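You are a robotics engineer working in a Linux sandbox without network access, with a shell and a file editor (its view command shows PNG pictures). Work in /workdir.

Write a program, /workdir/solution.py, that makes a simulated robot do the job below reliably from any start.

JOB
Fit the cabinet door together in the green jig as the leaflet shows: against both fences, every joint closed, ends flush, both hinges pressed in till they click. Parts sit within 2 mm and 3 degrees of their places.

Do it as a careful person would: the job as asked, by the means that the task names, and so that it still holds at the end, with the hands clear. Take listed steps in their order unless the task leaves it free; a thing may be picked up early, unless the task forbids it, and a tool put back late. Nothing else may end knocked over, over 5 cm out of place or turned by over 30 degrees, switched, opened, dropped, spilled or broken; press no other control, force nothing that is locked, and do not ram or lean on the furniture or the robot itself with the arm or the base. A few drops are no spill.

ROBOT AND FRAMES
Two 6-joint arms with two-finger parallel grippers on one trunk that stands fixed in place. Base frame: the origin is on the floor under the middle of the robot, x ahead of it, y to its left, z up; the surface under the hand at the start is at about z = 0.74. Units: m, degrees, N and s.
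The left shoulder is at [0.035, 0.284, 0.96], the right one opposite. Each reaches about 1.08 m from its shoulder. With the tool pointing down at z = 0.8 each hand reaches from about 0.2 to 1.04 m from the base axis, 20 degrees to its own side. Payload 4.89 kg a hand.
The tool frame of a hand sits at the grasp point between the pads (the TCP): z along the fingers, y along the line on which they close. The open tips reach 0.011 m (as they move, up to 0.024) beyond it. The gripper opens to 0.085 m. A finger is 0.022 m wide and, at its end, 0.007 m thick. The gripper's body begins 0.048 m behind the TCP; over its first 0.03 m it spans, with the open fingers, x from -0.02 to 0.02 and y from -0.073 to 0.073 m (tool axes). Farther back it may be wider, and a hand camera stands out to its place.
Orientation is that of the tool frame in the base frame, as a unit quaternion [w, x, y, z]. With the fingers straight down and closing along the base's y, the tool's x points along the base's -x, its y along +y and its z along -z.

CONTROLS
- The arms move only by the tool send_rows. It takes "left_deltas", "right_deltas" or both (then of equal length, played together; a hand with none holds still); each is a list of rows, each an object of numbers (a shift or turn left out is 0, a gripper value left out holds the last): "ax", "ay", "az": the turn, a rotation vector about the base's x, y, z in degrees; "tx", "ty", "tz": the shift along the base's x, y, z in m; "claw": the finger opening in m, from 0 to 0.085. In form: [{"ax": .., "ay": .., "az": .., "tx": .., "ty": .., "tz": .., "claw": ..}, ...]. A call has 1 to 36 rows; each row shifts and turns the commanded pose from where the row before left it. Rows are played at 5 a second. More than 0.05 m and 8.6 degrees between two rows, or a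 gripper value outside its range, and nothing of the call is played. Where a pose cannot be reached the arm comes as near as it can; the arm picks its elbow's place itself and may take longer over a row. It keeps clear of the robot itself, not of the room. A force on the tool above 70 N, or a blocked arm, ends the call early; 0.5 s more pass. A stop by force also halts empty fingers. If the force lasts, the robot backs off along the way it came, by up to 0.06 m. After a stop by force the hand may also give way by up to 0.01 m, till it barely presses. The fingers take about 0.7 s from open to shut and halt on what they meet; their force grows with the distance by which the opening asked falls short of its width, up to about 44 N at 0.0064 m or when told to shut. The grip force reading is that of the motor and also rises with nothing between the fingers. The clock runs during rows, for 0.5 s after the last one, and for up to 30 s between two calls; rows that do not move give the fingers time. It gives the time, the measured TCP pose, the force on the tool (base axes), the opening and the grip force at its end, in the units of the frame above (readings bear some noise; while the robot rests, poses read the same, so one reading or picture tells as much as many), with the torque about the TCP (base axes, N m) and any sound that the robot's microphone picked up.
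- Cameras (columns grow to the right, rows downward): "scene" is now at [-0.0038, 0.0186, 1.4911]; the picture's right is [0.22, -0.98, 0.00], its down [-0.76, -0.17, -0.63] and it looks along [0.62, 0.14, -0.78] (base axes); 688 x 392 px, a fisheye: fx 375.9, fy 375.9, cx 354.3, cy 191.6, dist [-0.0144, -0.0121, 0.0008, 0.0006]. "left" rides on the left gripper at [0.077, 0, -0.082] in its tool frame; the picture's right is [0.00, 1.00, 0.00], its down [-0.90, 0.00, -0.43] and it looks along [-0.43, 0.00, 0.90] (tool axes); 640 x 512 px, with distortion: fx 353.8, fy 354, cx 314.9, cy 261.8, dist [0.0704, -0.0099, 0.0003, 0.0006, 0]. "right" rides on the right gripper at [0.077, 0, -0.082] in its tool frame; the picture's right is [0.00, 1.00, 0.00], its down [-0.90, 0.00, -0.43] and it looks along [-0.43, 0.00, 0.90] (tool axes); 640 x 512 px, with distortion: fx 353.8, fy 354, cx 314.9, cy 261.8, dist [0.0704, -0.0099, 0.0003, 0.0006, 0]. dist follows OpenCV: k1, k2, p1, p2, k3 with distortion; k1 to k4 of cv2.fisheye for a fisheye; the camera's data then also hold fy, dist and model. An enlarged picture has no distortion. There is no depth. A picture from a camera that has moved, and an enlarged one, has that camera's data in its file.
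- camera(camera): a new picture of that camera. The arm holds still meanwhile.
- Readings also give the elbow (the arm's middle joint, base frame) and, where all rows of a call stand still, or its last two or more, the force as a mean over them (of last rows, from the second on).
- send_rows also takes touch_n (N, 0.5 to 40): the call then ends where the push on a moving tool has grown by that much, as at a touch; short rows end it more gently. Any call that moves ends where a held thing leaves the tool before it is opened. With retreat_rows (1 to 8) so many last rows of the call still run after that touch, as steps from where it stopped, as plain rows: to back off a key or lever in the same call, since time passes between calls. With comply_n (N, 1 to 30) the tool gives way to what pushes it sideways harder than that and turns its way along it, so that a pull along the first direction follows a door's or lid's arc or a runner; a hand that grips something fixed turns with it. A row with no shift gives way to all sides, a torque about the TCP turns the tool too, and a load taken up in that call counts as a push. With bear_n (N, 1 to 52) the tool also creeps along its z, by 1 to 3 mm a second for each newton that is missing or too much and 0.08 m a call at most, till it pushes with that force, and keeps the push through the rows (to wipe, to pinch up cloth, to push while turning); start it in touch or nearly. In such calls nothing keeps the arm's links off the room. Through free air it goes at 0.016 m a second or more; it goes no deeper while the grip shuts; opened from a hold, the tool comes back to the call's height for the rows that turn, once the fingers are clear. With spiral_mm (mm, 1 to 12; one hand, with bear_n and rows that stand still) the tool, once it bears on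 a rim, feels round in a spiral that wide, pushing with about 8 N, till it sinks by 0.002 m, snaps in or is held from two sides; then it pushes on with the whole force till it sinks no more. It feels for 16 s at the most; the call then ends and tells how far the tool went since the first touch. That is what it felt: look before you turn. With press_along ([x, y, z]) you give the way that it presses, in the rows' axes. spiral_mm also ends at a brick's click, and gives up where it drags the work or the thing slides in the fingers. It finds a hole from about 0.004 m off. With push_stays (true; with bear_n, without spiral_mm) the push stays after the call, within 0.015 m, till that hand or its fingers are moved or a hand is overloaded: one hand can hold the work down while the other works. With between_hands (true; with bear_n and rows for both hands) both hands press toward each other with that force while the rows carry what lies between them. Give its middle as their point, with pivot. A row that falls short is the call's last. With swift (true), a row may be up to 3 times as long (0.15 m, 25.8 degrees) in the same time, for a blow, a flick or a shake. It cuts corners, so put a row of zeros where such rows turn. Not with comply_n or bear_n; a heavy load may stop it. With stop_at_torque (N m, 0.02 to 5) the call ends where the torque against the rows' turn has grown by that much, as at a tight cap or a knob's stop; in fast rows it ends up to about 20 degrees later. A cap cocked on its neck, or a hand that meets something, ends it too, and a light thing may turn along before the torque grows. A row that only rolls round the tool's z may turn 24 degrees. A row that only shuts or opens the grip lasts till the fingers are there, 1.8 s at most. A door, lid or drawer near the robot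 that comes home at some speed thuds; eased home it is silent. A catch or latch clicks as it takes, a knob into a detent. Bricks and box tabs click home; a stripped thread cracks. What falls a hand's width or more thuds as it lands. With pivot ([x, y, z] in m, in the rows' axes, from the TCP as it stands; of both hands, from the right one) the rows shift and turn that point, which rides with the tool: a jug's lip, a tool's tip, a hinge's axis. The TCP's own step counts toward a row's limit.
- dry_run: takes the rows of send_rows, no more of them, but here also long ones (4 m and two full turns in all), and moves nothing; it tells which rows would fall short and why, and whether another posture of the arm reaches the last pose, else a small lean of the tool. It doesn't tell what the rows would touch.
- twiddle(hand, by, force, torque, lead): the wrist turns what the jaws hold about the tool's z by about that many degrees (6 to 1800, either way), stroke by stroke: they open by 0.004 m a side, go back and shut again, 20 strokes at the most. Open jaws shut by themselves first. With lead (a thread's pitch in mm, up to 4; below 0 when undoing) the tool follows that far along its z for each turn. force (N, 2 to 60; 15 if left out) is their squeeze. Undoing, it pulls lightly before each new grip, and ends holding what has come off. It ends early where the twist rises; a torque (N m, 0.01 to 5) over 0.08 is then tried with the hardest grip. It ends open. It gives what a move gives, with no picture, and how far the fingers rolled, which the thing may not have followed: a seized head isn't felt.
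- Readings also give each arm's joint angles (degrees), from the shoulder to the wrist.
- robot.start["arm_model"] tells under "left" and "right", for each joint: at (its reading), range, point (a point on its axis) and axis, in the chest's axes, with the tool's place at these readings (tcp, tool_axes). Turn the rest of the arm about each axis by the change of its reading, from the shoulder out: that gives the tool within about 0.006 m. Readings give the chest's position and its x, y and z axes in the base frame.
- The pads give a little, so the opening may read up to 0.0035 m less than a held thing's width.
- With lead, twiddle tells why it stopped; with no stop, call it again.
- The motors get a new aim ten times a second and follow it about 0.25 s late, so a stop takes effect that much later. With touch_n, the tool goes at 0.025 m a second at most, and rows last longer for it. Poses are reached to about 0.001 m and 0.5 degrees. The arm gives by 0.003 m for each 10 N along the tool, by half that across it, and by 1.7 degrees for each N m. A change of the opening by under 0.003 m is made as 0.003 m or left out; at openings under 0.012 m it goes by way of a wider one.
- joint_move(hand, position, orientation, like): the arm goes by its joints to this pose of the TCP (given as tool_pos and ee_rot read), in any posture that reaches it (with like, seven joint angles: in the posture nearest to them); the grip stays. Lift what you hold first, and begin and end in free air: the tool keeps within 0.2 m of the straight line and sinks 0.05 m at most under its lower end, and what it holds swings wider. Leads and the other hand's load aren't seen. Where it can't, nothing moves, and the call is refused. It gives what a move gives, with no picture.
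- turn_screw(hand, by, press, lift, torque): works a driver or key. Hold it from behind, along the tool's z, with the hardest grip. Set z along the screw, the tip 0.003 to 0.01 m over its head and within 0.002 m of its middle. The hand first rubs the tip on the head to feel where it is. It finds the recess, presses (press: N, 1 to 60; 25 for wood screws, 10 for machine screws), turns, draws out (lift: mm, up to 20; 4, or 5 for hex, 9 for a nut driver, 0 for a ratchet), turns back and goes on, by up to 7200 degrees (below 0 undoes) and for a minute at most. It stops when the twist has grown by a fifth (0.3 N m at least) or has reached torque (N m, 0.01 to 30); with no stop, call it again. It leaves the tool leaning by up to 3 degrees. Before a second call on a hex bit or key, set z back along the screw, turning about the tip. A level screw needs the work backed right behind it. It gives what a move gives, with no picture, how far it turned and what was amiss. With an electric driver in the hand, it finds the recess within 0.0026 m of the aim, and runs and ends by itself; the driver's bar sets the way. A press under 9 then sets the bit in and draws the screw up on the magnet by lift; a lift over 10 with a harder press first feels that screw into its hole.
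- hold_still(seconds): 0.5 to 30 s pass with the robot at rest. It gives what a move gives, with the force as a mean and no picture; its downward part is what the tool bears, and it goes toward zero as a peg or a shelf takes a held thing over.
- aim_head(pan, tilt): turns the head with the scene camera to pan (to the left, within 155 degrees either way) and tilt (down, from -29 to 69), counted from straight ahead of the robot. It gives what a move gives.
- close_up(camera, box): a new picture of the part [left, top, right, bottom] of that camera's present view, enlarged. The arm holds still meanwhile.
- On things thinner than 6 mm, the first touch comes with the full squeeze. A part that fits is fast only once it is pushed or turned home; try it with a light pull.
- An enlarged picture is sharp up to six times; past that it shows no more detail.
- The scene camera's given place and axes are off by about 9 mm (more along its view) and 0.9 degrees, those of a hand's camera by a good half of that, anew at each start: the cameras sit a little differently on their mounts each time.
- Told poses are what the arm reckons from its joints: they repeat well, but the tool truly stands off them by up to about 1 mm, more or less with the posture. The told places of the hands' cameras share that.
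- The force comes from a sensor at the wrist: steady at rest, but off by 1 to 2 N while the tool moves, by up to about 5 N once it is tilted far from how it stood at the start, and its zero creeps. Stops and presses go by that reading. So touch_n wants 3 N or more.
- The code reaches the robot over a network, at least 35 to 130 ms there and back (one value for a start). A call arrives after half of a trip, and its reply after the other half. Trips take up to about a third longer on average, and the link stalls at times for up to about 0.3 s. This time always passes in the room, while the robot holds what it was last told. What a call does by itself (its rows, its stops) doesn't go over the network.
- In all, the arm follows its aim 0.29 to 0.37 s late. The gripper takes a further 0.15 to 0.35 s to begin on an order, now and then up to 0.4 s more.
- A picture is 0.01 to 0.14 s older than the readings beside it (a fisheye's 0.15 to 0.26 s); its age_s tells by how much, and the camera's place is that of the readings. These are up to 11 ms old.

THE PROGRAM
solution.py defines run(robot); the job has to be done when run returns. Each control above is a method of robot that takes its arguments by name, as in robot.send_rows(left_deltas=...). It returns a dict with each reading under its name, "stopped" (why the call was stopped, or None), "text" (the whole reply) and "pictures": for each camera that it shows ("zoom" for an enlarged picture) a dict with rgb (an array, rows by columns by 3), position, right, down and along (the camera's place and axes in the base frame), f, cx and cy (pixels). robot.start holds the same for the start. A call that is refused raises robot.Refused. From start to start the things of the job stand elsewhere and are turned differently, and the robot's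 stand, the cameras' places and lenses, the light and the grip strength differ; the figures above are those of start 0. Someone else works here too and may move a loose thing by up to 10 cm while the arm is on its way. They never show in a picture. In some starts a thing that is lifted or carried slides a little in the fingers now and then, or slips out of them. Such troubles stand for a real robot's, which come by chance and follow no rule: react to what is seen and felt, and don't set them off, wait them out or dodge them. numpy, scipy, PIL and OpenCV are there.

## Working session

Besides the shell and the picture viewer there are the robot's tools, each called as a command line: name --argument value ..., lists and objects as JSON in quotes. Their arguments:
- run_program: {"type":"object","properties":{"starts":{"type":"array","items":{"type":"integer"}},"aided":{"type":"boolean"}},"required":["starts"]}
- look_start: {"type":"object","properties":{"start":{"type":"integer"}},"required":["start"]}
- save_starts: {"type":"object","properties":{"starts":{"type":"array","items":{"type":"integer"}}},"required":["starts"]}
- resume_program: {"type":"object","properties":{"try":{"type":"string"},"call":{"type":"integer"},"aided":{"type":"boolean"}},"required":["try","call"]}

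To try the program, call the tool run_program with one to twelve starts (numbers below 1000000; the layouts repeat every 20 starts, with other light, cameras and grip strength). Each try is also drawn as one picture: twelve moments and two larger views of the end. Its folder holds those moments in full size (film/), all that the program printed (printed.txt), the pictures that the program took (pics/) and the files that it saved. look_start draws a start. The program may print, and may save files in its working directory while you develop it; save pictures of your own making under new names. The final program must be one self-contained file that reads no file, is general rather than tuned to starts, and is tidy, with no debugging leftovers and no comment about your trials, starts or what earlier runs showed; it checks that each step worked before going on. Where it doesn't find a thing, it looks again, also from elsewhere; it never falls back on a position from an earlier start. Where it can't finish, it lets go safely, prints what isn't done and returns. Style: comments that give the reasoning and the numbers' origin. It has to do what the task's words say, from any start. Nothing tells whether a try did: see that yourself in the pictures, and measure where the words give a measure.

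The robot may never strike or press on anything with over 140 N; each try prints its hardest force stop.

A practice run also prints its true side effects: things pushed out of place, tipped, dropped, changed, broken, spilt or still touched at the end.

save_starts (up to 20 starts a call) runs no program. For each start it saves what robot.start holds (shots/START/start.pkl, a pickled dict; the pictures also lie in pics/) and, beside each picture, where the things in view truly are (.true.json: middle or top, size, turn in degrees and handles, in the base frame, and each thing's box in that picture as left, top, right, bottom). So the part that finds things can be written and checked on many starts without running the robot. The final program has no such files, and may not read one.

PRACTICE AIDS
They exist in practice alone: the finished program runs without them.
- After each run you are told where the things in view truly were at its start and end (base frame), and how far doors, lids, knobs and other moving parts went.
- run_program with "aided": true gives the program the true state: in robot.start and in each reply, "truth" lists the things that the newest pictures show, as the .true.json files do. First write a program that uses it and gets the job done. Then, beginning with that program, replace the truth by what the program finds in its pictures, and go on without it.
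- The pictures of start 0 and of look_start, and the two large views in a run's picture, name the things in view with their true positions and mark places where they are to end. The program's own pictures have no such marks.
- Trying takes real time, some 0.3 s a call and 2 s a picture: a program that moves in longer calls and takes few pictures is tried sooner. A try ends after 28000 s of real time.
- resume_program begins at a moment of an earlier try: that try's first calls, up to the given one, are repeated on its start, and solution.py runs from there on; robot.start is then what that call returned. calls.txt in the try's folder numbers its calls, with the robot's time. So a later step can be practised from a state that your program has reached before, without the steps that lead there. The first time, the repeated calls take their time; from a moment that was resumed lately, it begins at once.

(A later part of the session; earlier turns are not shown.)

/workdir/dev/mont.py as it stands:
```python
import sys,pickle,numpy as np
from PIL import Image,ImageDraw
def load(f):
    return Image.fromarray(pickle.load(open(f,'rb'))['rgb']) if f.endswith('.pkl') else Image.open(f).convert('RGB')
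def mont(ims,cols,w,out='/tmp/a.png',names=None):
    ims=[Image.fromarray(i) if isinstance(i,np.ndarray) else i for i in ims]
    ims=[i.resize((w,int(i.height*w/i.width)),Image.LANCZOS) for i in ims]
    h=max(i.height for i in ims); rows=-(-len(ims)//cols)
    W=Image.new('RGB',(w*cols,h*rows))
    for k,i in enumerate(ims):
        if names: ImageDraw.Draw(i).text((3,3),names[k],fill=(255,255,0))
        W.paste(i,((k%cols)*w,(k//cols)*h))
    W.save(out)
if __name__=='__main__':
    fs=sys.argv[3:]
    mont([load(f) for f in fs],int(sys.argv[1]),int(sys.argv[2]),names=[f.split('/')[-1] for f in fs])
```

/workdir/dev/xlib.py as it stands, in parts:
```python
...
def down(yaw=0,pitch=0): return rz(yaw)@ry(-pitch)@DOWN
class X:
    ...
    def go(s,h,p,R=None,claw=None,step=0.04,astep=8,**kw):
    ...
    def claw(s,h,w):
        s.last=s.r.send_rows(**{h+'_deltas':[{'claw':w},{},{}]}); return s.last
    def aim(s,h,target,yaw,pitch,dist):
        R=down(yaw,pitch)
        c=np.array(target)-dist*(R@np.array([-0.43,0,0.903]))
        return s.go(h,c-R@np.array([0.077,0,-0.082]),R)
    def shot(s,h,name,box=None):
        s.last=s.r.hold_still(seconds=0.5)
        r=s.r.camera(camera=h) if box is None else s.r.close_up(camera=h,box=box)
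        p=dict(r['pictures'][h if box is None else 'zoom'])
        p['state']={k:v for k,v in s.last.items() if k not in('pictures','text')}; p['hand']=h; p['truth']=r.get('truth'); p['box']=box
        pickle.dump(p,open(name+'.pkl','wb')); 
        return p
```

View /tmp/a.png

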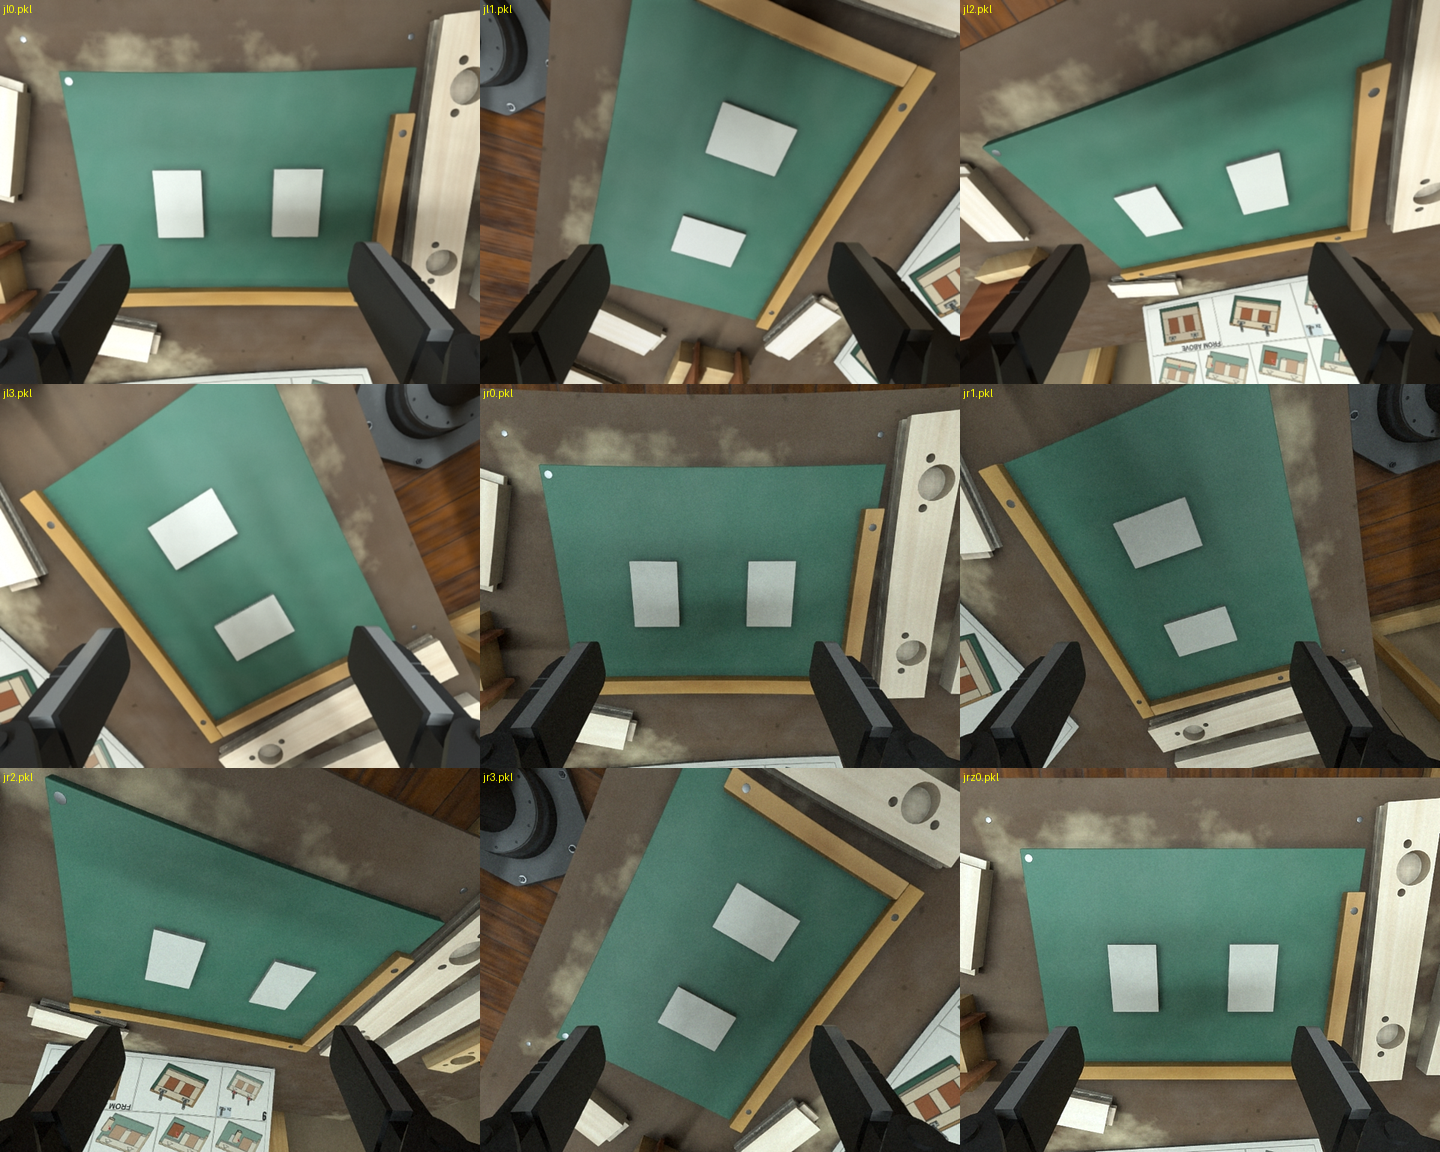

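```bash
cd /workdir/dev && cat > cam.py <<'E'
import numpy as np, cv2, pickle
from scipy.spatial.transform import Rotation as Rot
from scipy import ndimage as ndi
from scipy.optimize import least_squares
class View:
    def __init__(s,p,fix=np.zeros(6)):
        s.p=p; s.rgb=p['rgb']; s.f=np.array([p['f'],p.get('fy',p['f'])]); s.c=np.array([p['cx'],p['cy']])
        s.dist=np.array(p['dist'],float) if p.get('dist') is not None else np.zeros(5); s.fish=p.get('model')=='fisheye'
        A=np.array([p['right'],p['down'],p['along']],float).T
        u,_,vt=np.linalg.svd(A); s.R0=u@vt; s.t0=np.array(p['position'],float); s.setfix(fix)
    def setfix(s,fix):
        s.R=s.R0@Rot.from_rotvec(fix[3:6]).as_matrix(); s.t=s.t0+s.R0@fix[:3]; s.k=1+(fix[6] if len(fix)>6 else 0); return s
    def proj(s,P):
        q=(np.asarray(P)-s.t)@s.R; x=q[...,0]/q[...,2]; y=q[...,1]/q[...,2]; r2=x*x+y*y
        if s.fish:
            r=np.sqrt(r2)+1e-12; th=np.arctan(r); k=s.dist; g=th*(1+k[0]*th**2+k[1]*th**4+k[2]*th**6+k[3]*th**8)/r
            return np.stack([x*g,y*g],-1)*s.f+s.c
        k1,k2,p1,p2,k3=s.dist; g=1+r2*(k1+r2*(k2+r2*k3))
        return np.stack([x*g+2*p1*x*y+p2*(r2+2*x*x),y*g+p1*(r2+2*y*y)+2*p2*x*y],-1)*s.f*s.k+s.c
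    def ray(s,uv):
        uv=np.asarray(uv,float); K=np.array([[s.f[0]*s.k,0,s.c[0]],[0,s.f[1]*s.k,s.c[1]],[0,0,1]])
        n=cv2.undistortPoints(uv.reshape(-1,1,2),K,s.dist).reshape(uv.shape)
        return np.concatenate([n,np.ones(n.shape[:-1]+(1,))],-1)@s.R.T
    def onz(s,uv,z):
        d=s.ray(uv); return s.t+d*((z-s.t[2])/d[...,2])[...,None]
    def ortho(s,c,ax,ay,w,h,res):
        a=(np.arange(int(w/res))-int(w/res)/2+.5)*res; b=(np.arange(int(h/res))-int(h/res)/2+.5)*res
        P=np.array(c)+a[None,:,None]*np.array(ax)+b[:,None,None]*np.array(ay)
        uv=s.proj(P).astype(np.float32); return cv2.remap(s.rgb,uv[...,0],uv[...,1],cv2.INTER_CUBIC)
def load(f): return pickle.load(open(f,'rb'))
def tri(views,uvs):
    A=np.zeros((3,3));b=np.zeros(3)
    for v,uv in zip(views,uvs):
        d=v.ray(np.array(uv,float)); d/=np.linalg.norm(d); M=np.eye(3)-np.outer(d,d); A+=M; b+=M@v.t
    P=np.linalg.solve(A,b); return P,[np.round(v.proj(P)-uv,1) for v,uv in zip(views,uvs)]
E
cat > t1.py <<'E'
from cam import *
np.set_printoptions(precision=4,suppress=True,linewidth=150)
def padpts(g):
    x,y,z,a,L,Wd,S=g; R=Rot.from_euler('z',a).as_matrix(); P=[];N=[]
    for sy in(-1,1):
        for t in np.linspace(-.85,.85,12):
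            for s in(-1,1):
                P+= [[s*L/2,sy*S/2+t*Wd/2,0],[t*L/2,sy*S/2+s*Wd/2,0]]; N+=[[0,1,0],[1,0,0]]
    P=np.array(P);T=np.array(N,float);O=np.cross(T,[0,0,1]); C=P.copy();C[:,1]-=np.sign(P[:,1])*S/2;O*=np.sign((O*C).sum(1))[:,None]
    return P@R.T+[x,y,z],T@R.T,O@R.T
def meas(v,P,T,O,rng):
    uv=v.proj(P);t=v.proj(P+T*1e-4)-uv;t/=np.linalg.norm(t,axis=1)[:,None];n=t[:,::-1]*[1,-1];n*=np.sign((n*(v.proj(P+O*1e-4)-uv)).sum(1))[:,None]
    s=np.arange(-rng,rng+.01,.25);q=uv[:,None]+s[None,:,None]*n[:,None]
    im=ndi.gaussian_filter((v.rgb[...,0]/255.)**GAM,.7)
    pr=ndi.map_coordinates(im,[q[...,1],q[...,0]],order=3);g=-np.gradient(pr,axis=1);k=g[:,1:-1].argmax(1)+1;i=np.arange(len(k))
    d=s[k]+.25*.5*(g[i,k-1]-g[i,k+1])/(g[i,k-1]-2*g[i,k]+g[i,k+1]-1e-9)
    return uv+d[:,None]*n,n
res={}
for GAM in (1,2.2):
 for h in 'lr':
  for z in ('','z'):
   for fk in (0,1):
    V=[View(load(f'../runs/003_start0/j{h}{z}{i}.pkl')) for i in range(4)]
    g=np.array([0.772,0.052,0.756,0,0.07,0.05,0.13]);fix=np.zeros(7)
    v=V[0]; m=ndi.gaussian_filter(v.rgb[...,0].astype(float),1)>135; l,n=ndi.label(m); cs=[v.onz(np.array(ndi.center_of_mass(l==i))[::-1],.756) for i in range(1,n+1) if (l==i).sum()>2000]
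    cs=sorted(cs,key=lambda c:np.linalg.norm(c-g[:3]))[:2]; g[:2]=np.mean(cs,0)[:2]; g[6]=np.linalg.norm(cs[0]-cs[1])
    for rng in (20,12,5,3,3):
        M=[meas(v.setfix(fix),*padpts(g),rng) for v in V]
        def f(x):
            P=padpts(x[7:])[0]
            return np.concatenate([((v.setfix(x[:7]).proj(P)-q)*n).sum(1) for v,(q,n) in zip(V,M)]+[[x[6]*(1e1 if fk else 1e6)]])
        r=least_squares(f,np.r_[fix,g],loss='soft_l1',f_scale=.5,x_scale=1e-3);fix=r.x[:7];g=r.x[7:]
    print(GAM,h,z or '-',fk,fix[:3]*1e3,np.degrees(fix[3:6]),round(fix[6],4),g,np.round([np.sqrt(np.mean(x**2)) for x in r.fun[:-1].reshape(4,-1)],2))
    res[GAM,h,z,fk]=(fix,g)
pickle.dump(res,open('cal0.pkl','wb'))
E
python3 t1.py
```

```text
1 l - 0 [-1.9657  5.9332  1.8247] [-0.0958  0.2661  0.219 ] 0.0 [0.7763 0.0492 0.7594 0.0058 0.0871 0.0581 0.1451] [0.21 0.09 0.2  0.15]
1 l - 1 [-1.9571  5.7812  0.1693] [-0.1258  0.2641  0.2149] 0.0051 [0.7763 0.0492 0.7594 0.0059 0.0871 0.0582 0.1451] [0.21 0.09 0.2  0.14]
1 l z 0 [-2.0218  5.8908 -7.722 ] [-0.1107  0.2569  0.1829] 0.0 [0.7767 0.0492 0.7593 0.0065 0.0897 0.0599 0.1494] [0.23 0.09 0.23 0.11]
1 l z 1 [-2.0132  5.785  -8.9061] [-0.1309  0.2551  0.18  ] 0.0035 [0.7767 0.0492 0.7593 0.0065 0.0897 0.0599 0.1495] [0.23 0.09 0.23 0.11]
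1 r - 0 [ 2.8474 -1.1531 60.2404] [0.1481 0.0338 0.1036] -0.0 [ 0.773   0.048   0.7574 -0.0003  0.0698  0.0464  0.1167] [0.17 0.13 0.12 0.11]
1 r - 1 [ 2.8433 -1.0619 62.101 ] [0.1688 0.033  0.1008] -0.0032 [ 0.7729  0.048   0.7574 -0.0003  0.0695  0.0463  0.1162] [0.17 0.13 0.11 0.11]
1 r z 0 [ 2.8254 -1.108  56.6591] [0.1756 0.0402 0.0953] -0.0 [ 0.7732  0.048   0.7573 -0.0001  0.0707  0.0471  0.1183] [0.15 0.13 0.14 0.1 ]
1 r z 1 [ 2.828  -1.0107 58.5665] [0.1972 0.038  0.0966] -0.0033 [ 0.7731  0.048   0.7573 -0.0002  0.0705  0.047   0.1178] [0.15 0.12 0.14 0.1 ]
2.2 l - 0 [-1.9088  5.1672  4.2577] [-0.2093  0.2545  0.288 ] 0.0 [0.7761 0.0491 0.7592 0.0048 0.086  0.0571 0.1442] [0.21 0.1  0.19 0.13]
2.2 l - 1 [-1.9083  5.1569  4.1405] [-0.2113  0.2543  0.2877] 0.0004 [0.7761 0.0491 0.7592 0.0048 0.086  0.0571 0.1442] [0.21 0.1  0.19 0.13]
2.2 l z 0 [-1.7121  5.3081 -5.8441] [-0.1932  0.2026  0.2622] 0.0 [0.7766 0.0491 0.7592 0.0048 0.0888 0.059  0.1487] [0.22 0.09 0.22 0.1 ]
2.2 l z 1 [-1.7107  5.294  -6.0057] [-0.1959  0.2023  0.2618] 0.0005 [0.7766 0.0491 0.7592 0.0048 0.0888 0.059  0.1487] [0.22 0.09 0.22 0.1 ]
2.2 r - 0 [ 2.6888 -1.3994 61.3534] [0.0999 0.067  0.0989] -0.0 [ 0.7729  0.048   0.7574 -0.0001  0.0692  0.046   0.1162] [0.18 0.12 0.13 0.12]
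2.2 r - 1 [ 2.6884 -1.3257 62.8147] [0.1163 0.0659 0.0976] -0.0025 [ 0.7729  0.048   0.7574 -0.0001  0.069   0.0458  0.1159] [0.18 0.12 0.12 0.12]
2.2 r z 0 [ 2.9193 -1.3248 54.7371] [0.1461 0.027  0.077 ] -0.0 [ 0.7733  0.048   0.7572 -0.0001  0.0711  0.0473  0.1191] [0.13 0.12 0.15 0.1 ]
2.2 r z 1 [ 2.9191 -1.3156 54.9292] [0.1481 0.0268 0.0768] -0.0003 [ 0.7733  0.048   0.7572 -0.0001  0.071   0.0473  0.1191] [0.13 0.12 0.15 0.1 ]
```

```bash
cd /workdir/dev && cat > e2.py <<'E'
def run(robot):
    x=X(robot)
    x.go('left',[0.55,0.45,1.0],down(0))
    i=0
    for yaw,pitch,d,t in [(0,-10,.45,[.76,.05]),(70,0,.33,[.74,.0]),(20,15,.2,[.77,.05]),(-60,-10,.25,[.76,.07]),(0,-20,.2,[.77,.05])]:
        x.aim('right',t+[0.755],yaw,pitch,d); x.shot('right',f'jr{i}'); i+=1
    # rails
    i=0
    for yaw,pitch,d,t in [(0,-25,.2,[.70,-.216]),(0,25,.2,[.70,-.216]),(70,25,.22,[.70,-.216]),(-90,20,.22,[.70,-.216]),(0,-25,.22,[.95,-.128]),(70,10,.3,[.86,-.28]),(0,-20,.33,[.86,-.28])]:
        x.aim('right',t+[0.755],yaw,pitch,d); x.shot('right',f'r{i}',[120,100,520,420]); i+=1
    x.go('right',[0.65,-0.05,0.9],down(0),claw=0.0)
    for nm,p in [('base',[0.68,0.0]),('pad',[0.775,-0.02]),('table',[0.58,-0.1]),('rail',[0.70,-0.216])]:
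        x.go('right',p+[0.80],down(0)); a=x.last['right_tool_pos']
        r=x.go('right',p+[0.75],down(0),step=0.002,touch_n=3); print(nm,a,r['right_tool_pos'],r['right_contact_force'],r['right_grip_width'],r['clock'],r['stopped'])
        r=x.last=robot.hold_still(seconds=0.5); print('   ',r['right_tool_pos'],r['right_contact_force'])
        for k in range(2):
            r=x.last=robot.send_rows(right_deltas=[{'tz':-0.001},{},{}]); print('   ',r['right_tool_pos'],r['right_contact_force'],r['clock'])
        x.go('right',p+[0.80],down(0))
    print(r['text'])
    x.go('right',[0.55,-0.3,1.0],down(0),claw=0.085)
    i=0
    for yaw,pitch,d,t in [(0,-10,.45,[.76,.05]),(-70,0,.33,[.74,.1]),(-20,15,.2,[.77,.05]),(60,-10,.25,[.76,.03]),(0,-20,.2,[.77,.05])]:
        x.aim('left',t+[0.755],yaw,pitch,d); x.shot('left',f'jl{i}'); i+=1
    i=0
    for yaw,pitch,d,t in [(0,-25,.2,[.86,.22]),(30,20,.2,[.86,.22]),(0,-25,.2,[.64,.28]),(0,35,.2,[.6,.325]),(70,25,.22,[.66,.28])]:
        x.aim('left',t+[0.755],yaw,pitch,d); x.shot('left',f's{i}',[160,130,480,386]); i+=1
    x.aim('left',[.75,.33,.755],-90,-25,.35); x.shot('left','stop')
    # the left gripper seen from the right camera
    x.go('left',[0.6,0.2,0.95],down(-90))
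    x.aim('right',[0.6,0.2,1.02],90,64.5,0.4)
    for w in (0.085,0.05,0.02,0.0):
        x.claw('left',w); x.shot('right',f'g{int(w*1000)}',[190,160,440,360]); print(x.last['left_grip_width'],x.last['left_gripper_force'],x.last['clock'])
    x.go('left',[0.6,0.2,0.95],down(0)); x.shot('right','gside',[160,130,480,386])
E
cat xlib.py e2.py > ../solution.py
```

```text
(no output)
```

run_program --starts '[0]' --aided true

```text
start 0: the program ran to its end; ended at 158 s after 113 calls; force stops 0; side effects: none; picture: runs/004_start0/film.png
truly, at the start (base frame, m): bored stile middle [0.751, 0.284, 0.749], turned 4.0 degrees; plain stile middle [0.742, 0.381, 0.749], turned 0.0 degrees; end rail middle [0.7, -0.216, 0.749], turned -108.0 degrees; middle rail middle [0.964, -0.128, 0.749], turned 166.0 degrees; end rail middle [0.671, -0.361, 0.749], turned 69.0 degrees; door panel middle [0.825, -0.28, 0.801], turned 0.0 degrees; door panel middle [0.895, -0.28, 0.801], turned 0.0 degrees; press-in hinge middle [0.733, 0.586, 0.749], turned 179.0 degrees; press-in hinge middle [0.813, 0.574, 0.749], turned -118.0 degrees; panel holder middle [0.86, -0.28, 0.757], turned -90.0 degrees
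truly, at the end (base frame, m): bored stile middle [0.751, 0.284, 0.749], turned 4.0 degrees; plain stile middle [0.742, 0.381, 0.749], turned 0.0 degrees; end rail middle [0.7, -0.216, 0.749], turned -108.0 degrees; middle rail middle [0.964, -0.128, 0.749], turned 166.0 degrees; end rail middle [0.671, -0.361, 0.749], turned 69.0 degrees; door panel middle [0.825, -0.28, 0.801], turned 0.0 degrees; door panel middle [0.895, -0.28, 0.801], turned 0.0 degrees; press-in hinge middle [0.733, 0.586, 0.749], turned 179.0 degrees; press-in hinge middle [0.813, 0.574, 0.749], turned -118.0 degrees; hinge holder middle [0.79, 0.49, 0.751], turned 2.0 degrees; panel holder middle [0.86, -0.28, 0.757], turned -90.0 degrees
 far along as the tool got
pad [0.7749, -0.0203, 0.7996] [0.7753, -0.0199, 0.7822] [-0.3, -0.5, 0.9] 0.0 65.8 stopped in row 11 (right hand): the force on the tool changed by as much as was asked; the commanded pose now lies on the row's line, as far along as the tool got
    [0.7754, -0.0199, 0.7822] [-0.2, -0.2, 0.5]
    [0.7754, -0.0199, 0.7822] [-0.1, -0.5, 3.3] 68.1
    [0.7754, -0.0199, 0.7822] [-0.7, -0.8, 5.1] 69.4
STOP stopped in row 20 (right hand): the force on the tool changed by as much as was asked; the commanded pose now lies on the row's line, as far along as the tool got
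table [0.5803, -0.1002, 0.7997] [0.5805, -0.1, 0.7638] [-0.3, -0.3, 1.2] 0.0 76.8 stopped in row 20 (right hand): the force on the tool changed by as much as was asked; the commanded pose now lies on the row's line, as far along as the tool got
    [0.5805, -0.1, 0.7638] [-0.1, -0.3, 0.8]
    [0.5805, -0.1, 0.7638] [-0.4, -0.5, 3.4] 79.2
    [0.5805, -0.1, 0.7638] [-1.3, -0.7, 5.7] 80.5
STOP stopped in row 11 (right hand): the force on the tool changed by as much as was asked; the commanded pose now lies on the row's line, as far along as the tool got
rail [0.6994, -0.215, 0.8001] [0.6993, -0.2149, 0.7827] [0.0, -0.3, 1.0] 0.0 86.8 stopped in row 11 (right hand): the force on the tool changed by as much as was asked; the commanded pose now lies on the row's line, as far along as the tool got
    [0.6993, -0.2149, 0.7828] [0.0, -0.4, 0.8]
    [0.6993, -0.2149, 0.7827] [-0.3, -0.8, 3.2] 89.2
    [0.6993, -0.2149, 0.7827] [-0.9, -0.7, 5.5] 90.5
clock: 90.5
left_tool_pos: [0.5498, 0.45, 1.0003]
left_ee_rot: [0.0, 0.0, 1.0, 0.0]
left_contact_force: [0.0, -0.2, 0.1]
left_mean force: [0.03, -0.1, 0.1]
left_ft_torque: [0.03, 0.0, -0.02]
left_grip_width: 0.0852
left_gripper_force: 0.1
left_joint angles: [-19.3, 0.9, 0.0, 110.4, 111.4, 90.0, -19.4]
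left_elbow: [0.0689, 0.4161, 1.385]
right_tool_pos: [0.6993, -0.2149, 0.7827]
right_ee_rot: [0.0, 0.0, 1.0, -0.002]
right_contact_force: [-0.9, -0.7, 5.5]
right_mean force: [-1.03, -0.59, 5.39]
right_ft_torque: [0.03, 0.04, 0.02]
right_grip_width: 0.0
right_gripper_force: 34.4
right_joint angles: [6.3, 39.3, 0.0, 93.2, 132.4, 90.2, 6.3]
right_elbow: [0.3268, -0.3831, 1.2891]
right joints allow a turn about the tool's z of: [160.0, -180.0]
chest position: [-0.0002, 0.0, 0.96]
chest axes: [[1.0, 0.0, 0.0001], [0.0, 1.0, 0.0], [-0.0001, 0.0, 1.0]]
head pan, tilt: [12.8, 50.8]
0.0852 0.1 144.7
0.0504 0.2 147.7
0.0204 0.1 150.8
0.0 31.8 153.6
```

```bash
cd /workdir/dev && head -5 ../runs/004_start0/printed.txt | cut -c1-120; python3 mont.py 3 480 ../runs/004_start0/r[0-6].pkl ../runs/004_start0/s[0-4].pkl; cp /tmp/a.png /tmp/b.png;  python3 mont.py 3 480 ../runs/004_start0/g*.pkl ../runs/004_start0/stop.pkl
python3 - <<'E'
s=open('t1.py').read()
s=s.replace("for z in ('','z')","for z in ('',)").replace("for i in range(4)]","for i in range(4)]+[View(load(f'../runs/004_start0/j{h}{i}.pkl')) for i in range(5)]").replace("reshape(4,","reshape(9,").replace("0.07,0.05,0.13","0.084,0.056,0.14")
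open('t1.py','w').write(s)
E
python3 t1.py
```

```text
STOP stopped in row 14 (right hand): the force on the tool changed by as much as was asked; the commanded pose now lies 
base [0.68, -0.0002, 0.7989] [0.6801, -0.0001, 0.7758] [-0.7, -0.2, 1.2] 0.0 57.1 stopped in row 14 (right hand): the fo
    [0.6802, -0.0001, 0.7758] [-0.3, -0.3, 0.9]
    [0.6802, -0.0001, 0.7758] [-0.7, -0.5, 3.3] 59.4
    [0.6802, -0.0001, 0.7758] [-1.1, -0.8, 5.5] 60.7
1 l - 0 [-1.3511  4.2435 14.2642] [-0.3013  0.1756  0.3112] 0.0 [0.7756 0.0492 0.7589 0.004  0.0839 0.0559 0.1399] [0.31 0.16 0.22 0.22 0.14 0.22 0.24 0.2  0.85]
1 l - 1 [-1.3696  4.1662 14.0006] [-0.3257  0.1819  0.2805] 0.0062 [0.7756 0.0492 0.7589 0.0046 0.0835 0.0556 0.1392] [0.29 0.12 0.21 0.21 0.16 0.15 0.27 0.17 0.85]
1 r - 0 [ 2.7155 -1.5744  5.6623] [ 0.1448  0.1562 -0.1002] 0.0 [0.7754 0.048  0.758  0.0034 0.0839 0.0558 0.1403] [0.18 0.2  0.17 0.24 0.18 0.15 0.22 0.2  0.5 ]
1 r - 1 [ 2.7103 -1.5745  5.6046] [ 0.1417  0.156  -0.0966] 0.0008 [0.7754 0.048  0.758  0.0033 0.0839 0.0558 0.1402] [0.18 0.2  0.17 0.24 0.18 0.16 0.21 0.2  0.5 ]
2.2 l - 0 [-1.3678  4.227  14.7859] [-0.3036  0.1776  0.288 ] 0.0 [0.7756 0.0491 0.7588 0.0046 0.0832 0.0553 0.1397] [0.29 0.14 0.2  0.16 0.16 0.2  0.24 0.19 0.82]
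2.2 l - 1 [-1.3828  4.1707 14.6075] [-0.3205  0.1822  0.2675] 0.0041 [0.7755 0.0491 0.7588 0.005  0.0829 0.0551 0.1392] [0.28 0.12 0.19 0.16 0.18 0.15 0.26 0.19 0.81]
2.2 r - 0 [ 2.7041 -1.5251  6.0036] [ 0.1533  0.1592 -0.0912] -0.0 [0.7754 0.048  0.7579 0.0032 0.0835 0.0554 0.1401] [0.18 0.19 0.18 0.24 0.23 0.17 0.22 0.2  0.51]
2.2 r - 1 [ 2.7078 -1.5245  6.0437] [ 0.1555  0.1592 -0.0938] -0.0006 [0.7754 0.048  0.7579 0.0033 0.0836 0.0555 0.1402] [0.19 0.19 0.18 0.24 0.23 0.16 0.23 0.19 0.51]
```

View /tmp/b.png

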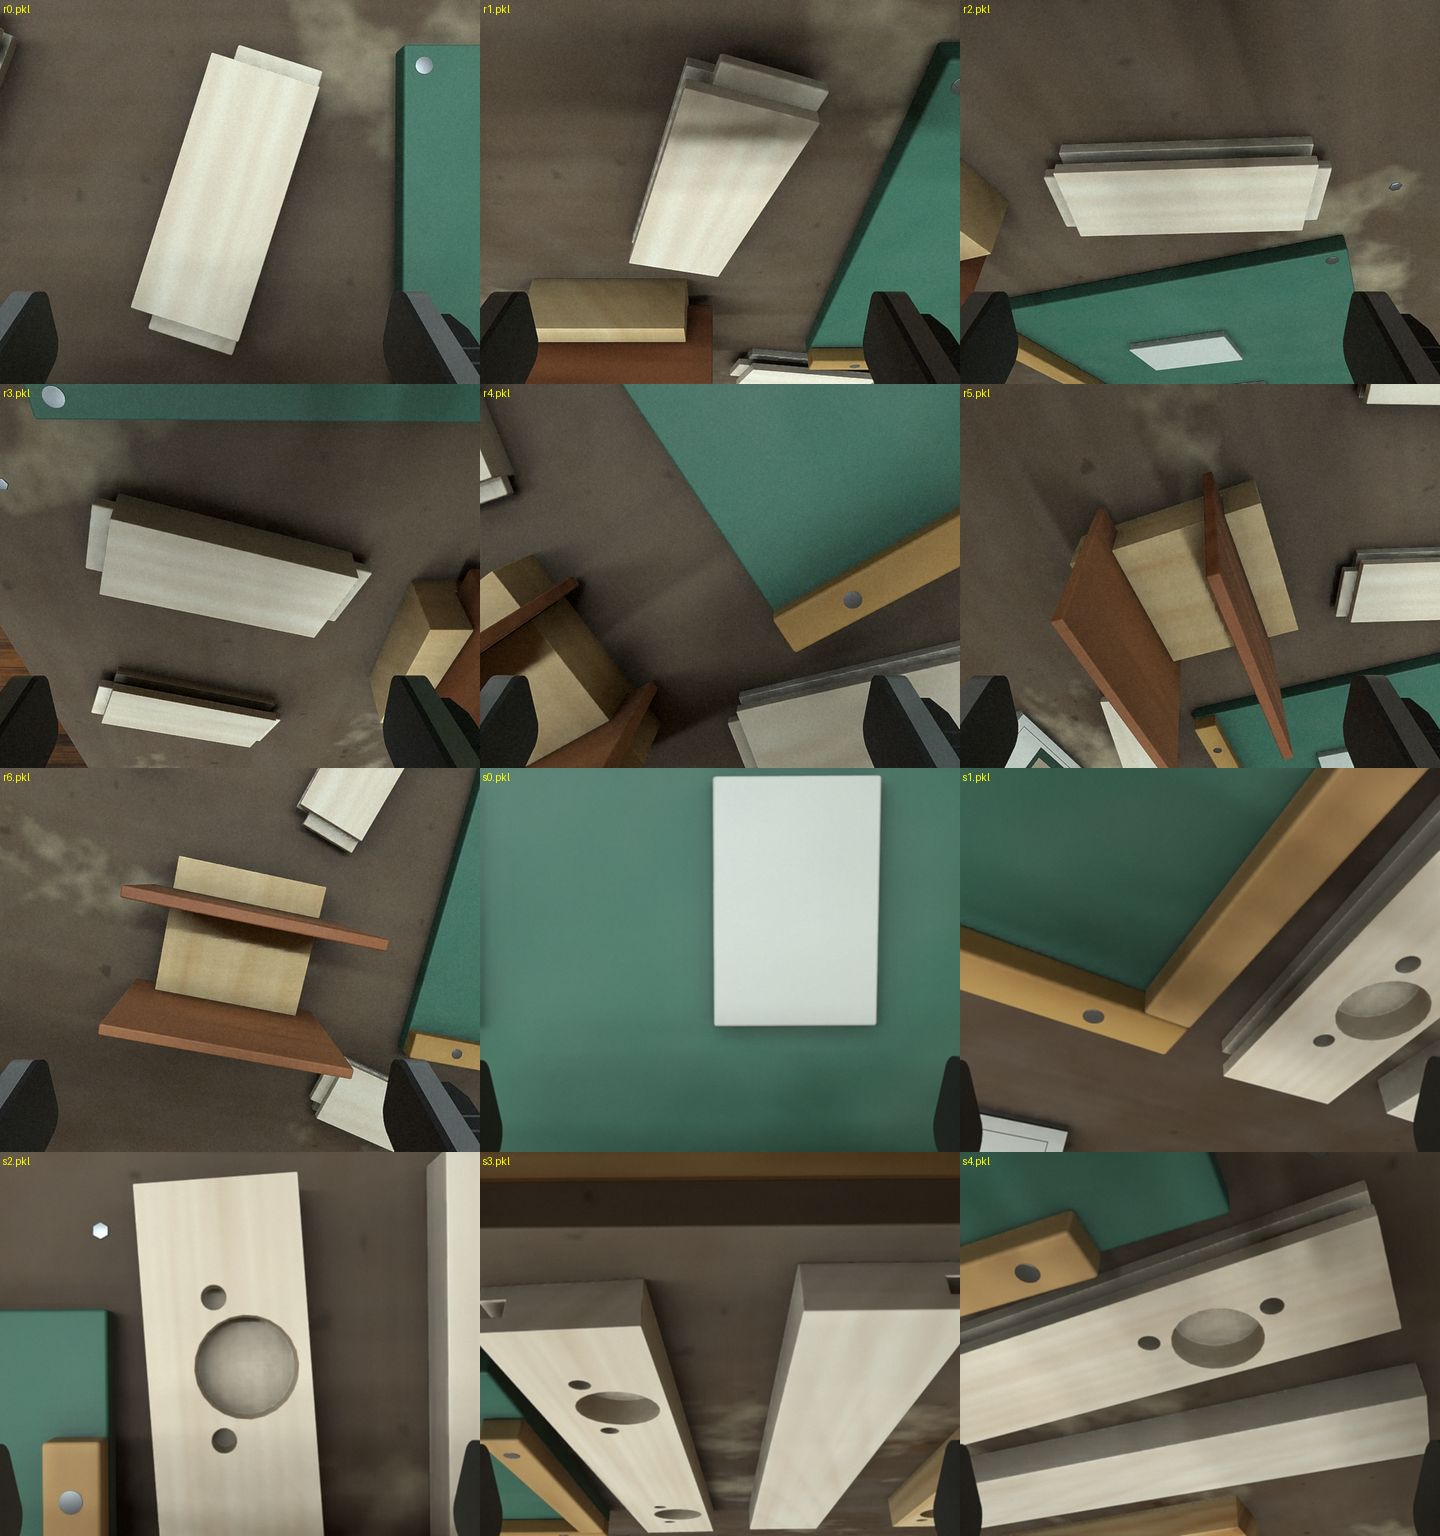

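View /tmp/a.png

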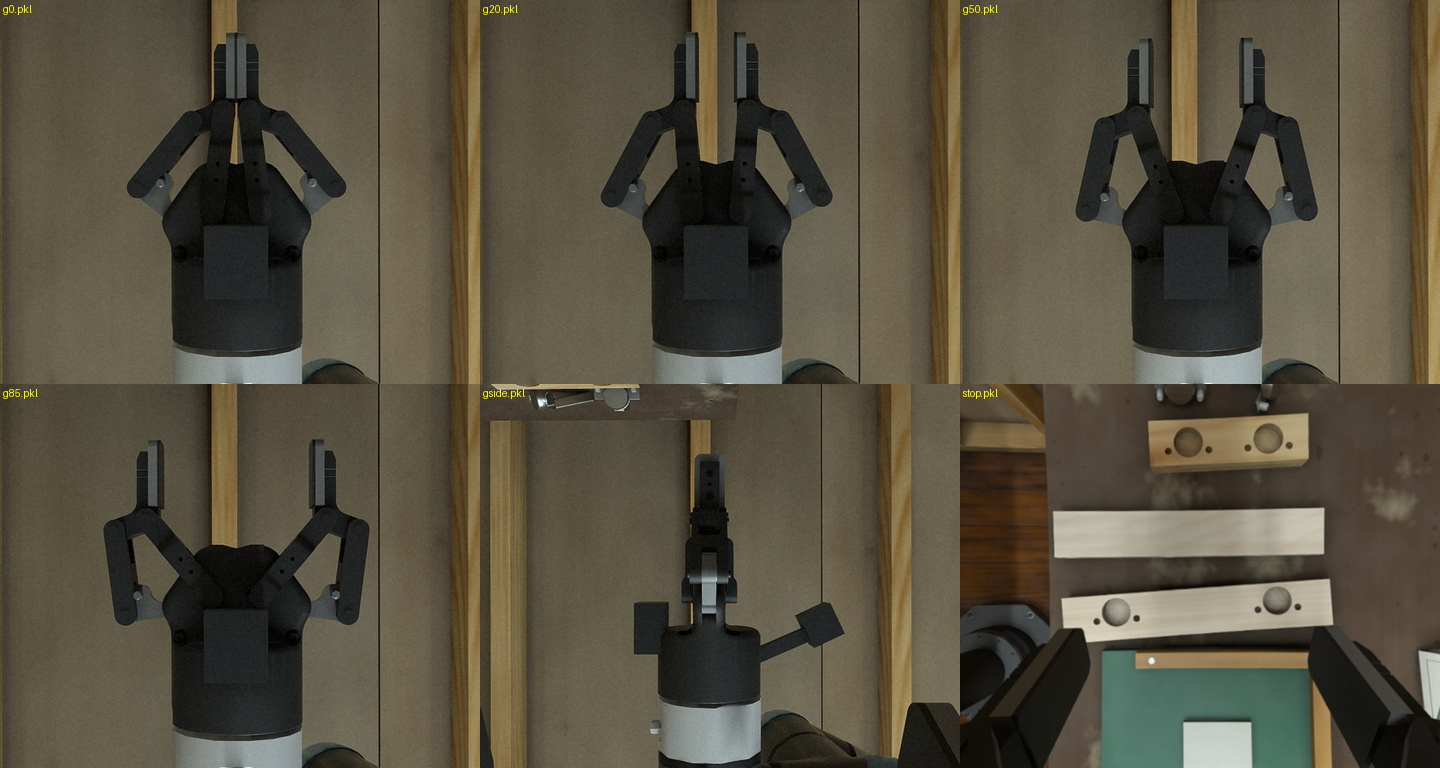

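```bash
cd /workdir/dev && cat > t2.py <<'E'
from cam import *
from mont import mont
np.set_printoptions(precision=4,suppress=True,linewidth=150)
cal=load('cal0.pkl'); FL,gl=cal[1,'l','',0]; FR,gr=cal[1,'r','',0]
def V(n,run='004'):
    p=load(f'../runs/{run}_start0/{n}.pkl'); return View(p,FL if p['hand']=='left' else FR)
def grid(im,res,step=.01):
    im=im.copy();h,w=im.shape[:2];o=im.copy()
    for k in range(-40,41):
        c=(255,0,0) if k%5==0 else (0,255,255)
        a=int(round(w/2-.5+k*step/res));b=int(round(h/2-.5+k*step/res));cv2.line(o,(a,0),(a,h),c,1);cv2.line(o,(0,b),(w,b),c,1)
    return cv2.addWeighted(im,.75,o,.25,0)
def edges(v,c,ax,ay,w,h,th=1.2):
    im=v.ortho(c,ax,ay,w,h,1e-4).astype(float).mean(0);g=np.linalg.norm(ndi.gaussian_filter1d(im,2,axis=0,order=1),axis=1)
    k=np.where((g[1:-1]>g[:-2])&(g[1:-1]>=g[2:])&(g[1:-1]>th))[0]+1
    return [(round(float((i+.5-len(g)/2)*.1),1),round(float(g[i]))) for i in k]
if __name__=='__main__':
  for g,h in((gl,'l'),(gr,'r')):
    R=Rot.from_euler('z',g[3]).as_matrix();X,Y=R[:,0],R[:,1]
    for n,run in [('j%s0'%h,'003'),('j%s1'%h,'003'),('j%s2'%h,'003'),('j%s3'%h,'003')]:
        v=V(n,run);c=np.r_[g[:2],.764]
        print(n,(v.t-c).round(3),'back',edges(v,c+X*.114,X,Y,.06,.02,2),'left',edges(v,c+Y*.165-X*.05,Y,X,.06,.02,2))
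  v=V('jr0');R=Rot.from_euler('z',gr[3]).as_matrix();X,Y=R[:,0],R[:,1];c=np.r_[gr[:2],.752]
  print('board x',edges(v,c,X,Y,.4,.02,1),'y',edges(v,c-X*.12,Y,X,.44,.02,1)); print('fence end',edges(v,c+Y*.175+[0,0,.012],X,Y,.3,.004,2))
  ims=[grid(V('s2').ortho([.64,.28,.759],Rot.from_euler('z',4,degrees=True).apply([0,1,0]),Rot.from_euler('z',4,degrees=True).apply([1,0,0]),.13,.13,2e-4),2e-4)]
  for n in('g0','g85','gside'):
    v=V(n); ims.append(grid(cv2.convertScaleAbs(v.ortho(np.array(v.p['state']['left_tool_pos'])+[0,0,.05],[1,0,0],[0,0,-1],.22,.22,3.4e-4),alpha=2),3.4e-4))
  mont(ims,2,650)
  for n in('g0','g20','g50','g85'):
    v=V(n);st=v.p['state'];print(n,edges(v,np.array(st['left_tool_pos'])+[st['left_grip_width']/2+.003,0,0],[0,0,-1],[1,0,0],.07,.002))
E
python3 t2.py
```

```text
jl0 [-0.096 -0.     0.297] back [(0.6, 6), (1.2, 6), (20.5, 6), (21.2, 6)] left [(0.2, 7), (19.8, 10), (25.2, 2), (28.5, 3)]
jl1 [-0.061  0.124  0.279] back [(-4.7, 2), (1.6, 6), (21.2, 7)] left [(-1.4, 4), (0.4, 6), (12.0, 3), (13.4, 3), (15.2, 3), (16.0, 3), (17.2, 3)]
jl2 [-0.224  0.077  0.216] back [(1.1, 3), (21.7, 3)] left [(-3.5, 3), (0.6, 10), (19.9, 14), (28.6, 4)]
jl3 [-0.054 -0.07   0.297] back [(1.2, 6), (20.8, 8)] left [(0.1, 5), (19.8, 7), (24.0, 3)]
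jr0 [-0.104  0.004  0.303] back [(1.1, 7), (18.4, 2), (20.4, 7)] left [(0.6, 8), (19.9, 13), (29.1, 2)]
jr1 [-0.066 -0.131  0.283] back [(1.4, 6), (20.6, 9)] left [(-0.2, 6), (19.2, 6)]
jr2 [-0.234 -0.076  0.217] back [(0.1, 4), (19.9, 4)] left [(-0.2, 6), (19.1, 6)]
jr3 [-0.057  0.079  0.302] back [(1.9, 7), (16.6, 4), (21.2, 3)] left [(0.8, 11), (19.9, 13)]
board x [(-145.3, 1), (-144.0, 4), (116.4, 1), (117.8, 1), (123.0, 7), (125.0, 2), (139.7, 1), (143.0, 7), (144.8, 1)] y [(-215.2, 1), (-213.0, 2), (-184.9, 1), (-183.6, 2), (184.6, 4), (195.8, 2), (197.4, 2), (203.7, 9), (219.7, 2)]
fence end [(-144.3, 3), (-99.5, 8), (-98.0, 2), (-77.9, 2), (-76.1, 4), (89.5, 6), (91.1, 3)]
g0 [(-34.0, 2), (-32.2, 2), (-30.6, 2), (-29.5, 1), (-14.1, 2), (-13.1, 3), (-10.9, 12), (-10.2, 9), (-9.6, 2), (23.8, 3), (24.6, 2), (25.5, 2), (26.6, 2), (27.4, 13), (28.2, 2)]
g20 [(-34.2, 2), (-32.2, 1), (-21.9, 1), (-10.7, 10), (-9.8, 1), (-9.2, 1), (-6.6, 1), (-5.6, 1), (6.9, 1), (15.4, 1), (16.2, 1), (24.0, 2), (24.9, 1), (26.0, 4), (27.6, 14), (28.2, 3)]
g50 [(-33.5, 1), (-18.8, 3), (-15.5, 2), (-14.9, 1), (-14.1, 11), (-13.2, 2), (-9.9, 1), (-4.4, 2), (15.2, 1), (16.0, 1), (20.6, 3), (21.6, 2), (22.4, 3), (24.1, 10), (24.8, 2)]
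g85 [(-30.0, 1), (-29.1, 2), (-25.5, 2), (-24.6, 10), (-24.0, 1), (-21.9, 1), (11.1, 1), (12.0, 2), (13.7, 12), (14.7, 2), (28.7, 1)]
```

View /tmp/a.png

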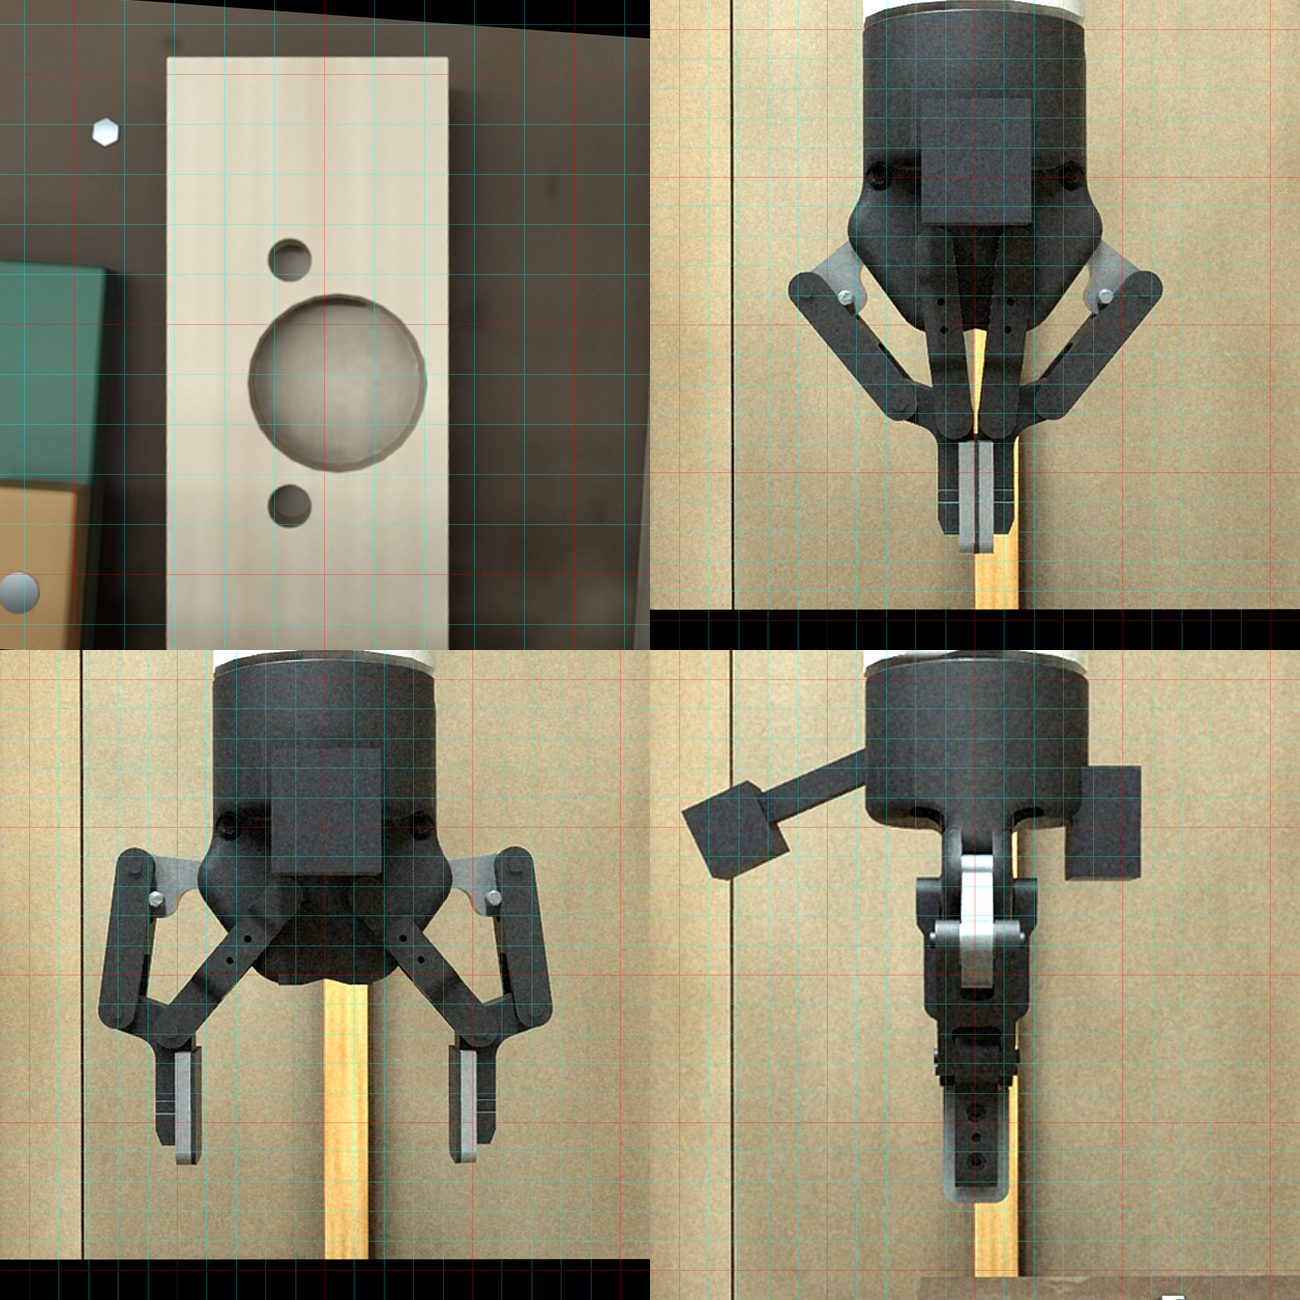

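```bash
cd /workdir/dev && cat > t3.py <<'E'
from t2 import *
v=V('r0');R=Rot.from_euler('z',-108,degrees=True).as_matrix();X,Y=R[:,0],R[:,1];c=np.array([.7,-.216,.759])
print('rail w',edges(v,c,X,Y,.08,.04,2),'\nlen',edges(v,c,Y,X,.16,.01,.8),'\ntenon',edges(v,c-[0,0,.0065],Y,X,.16,.01,2),edges(v,c-[0,0,.0065]+Y*.065,X,Y,.08,.002,2),edges(v,c-[0,0,.0065]-Y*.065,X,Y,.08,.002,2))
R4=Rot.from_euler('z',4,degrees=True).as_matrix()
ims=[grid(cv2.convertScaleAbs(V('s3').ortho(np.array([.751,.284,.7495])-R4[:,0]*.1646,R4[:,1],[0,0,-1],.07,.04,1e-4),alpha=1.7),1e-4,.002),
grid(cv2.convertScaleAbs(V('s4').ortho(np.array([.751,.284,.7495])-R4[:,0]*.145-R4[:,1]*.028,R4[:,0],[0,0,-1],.07,.04,1e-4),alpha=1.7),1e-4,.002),
grid(cv2.convertScaleAbs(V('r1').ortho(c-[0,0,.0095]-Y*.068,X,[0,0,-1],.07,.04,1e-4),alpha=1.7),1e-4,.002),
grid(cv2.convertScaleAbs(V('r2').ortho(c-[0,0,.0095]+X*.025+Y*.04,Y,[0,0,-1],.07,.04,1e-4),alpha=1.7),1e-4,.002)]
mont(ims,2,700)
E
python3 t3.py
cat > e3.py <<'E'
def run(robot):
    x=X(robot)
    i=0
    for yaw,pitch,d,t in [(0,-10,.45,[.72,.05]),(-70,0,.33,[.72,.08]),(-20,15,.23,[.72,.05]),(60,-10,.25,[.72,.05])]:
        x.aim('left',t+[0.755],yaw,pitch,d); x.shot('left',f'jl{i}'); i+=1
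    x.go('left',[.6,.4,.95],down())
    i=0
    for t in ([.69,.55,.79],[.85,.55,.76]):
      for yaw,pitch in [(0,-25),(0,45),(70,45),(110,20),(30,0),(-40,30),(-100,35),(-50,-20)]:
        x.aim('left',t,yaw,pitch,0.24 if t[0]<.8 or pitch<25 else .2) if not(t[0]>.8 and pitch>40 and yaw==0) else x.aim('left',t,yaw,10,.24)
        x.shot('left',f'h{i}',[215,182,415,342]); i+=1
    print([t for t in x.last['truth'] if 'hinge' in t['name']])
E
cat xlib.py e3.py > ../solution.py
```

```text
rail w [(-23.2, 41), (26.0, 2), (26.8, 38)] 
len [(-68.2, 1), (-65.5, 2), (-64.9, 43), (-64.2, 2), (-63.1, 1), (-62.1, 1), (-61.2, 1), (-60.0, 1), (-58.6, 1), (-58.0, 8), (-57.2, 1), (31.8, 1), (59.2, 1), (59.9, 14), (60.5, 1), (62.7, 1), (63.7, 1), (64.4, 1), (66.5, 34), (67.2, 2)] 
tenon [(-67.8, 3), (-67.0, 43), (-66.2, 2), (-59.9, 8), (62.0, 15), (68.9, 34)] [(-24.0, 25), (16.4, 29), (17.2, 3)] [(-23.1, 2), (-22.4, 26), (-7.4, 2), (17.9, 40), (18.6, 2)]
```

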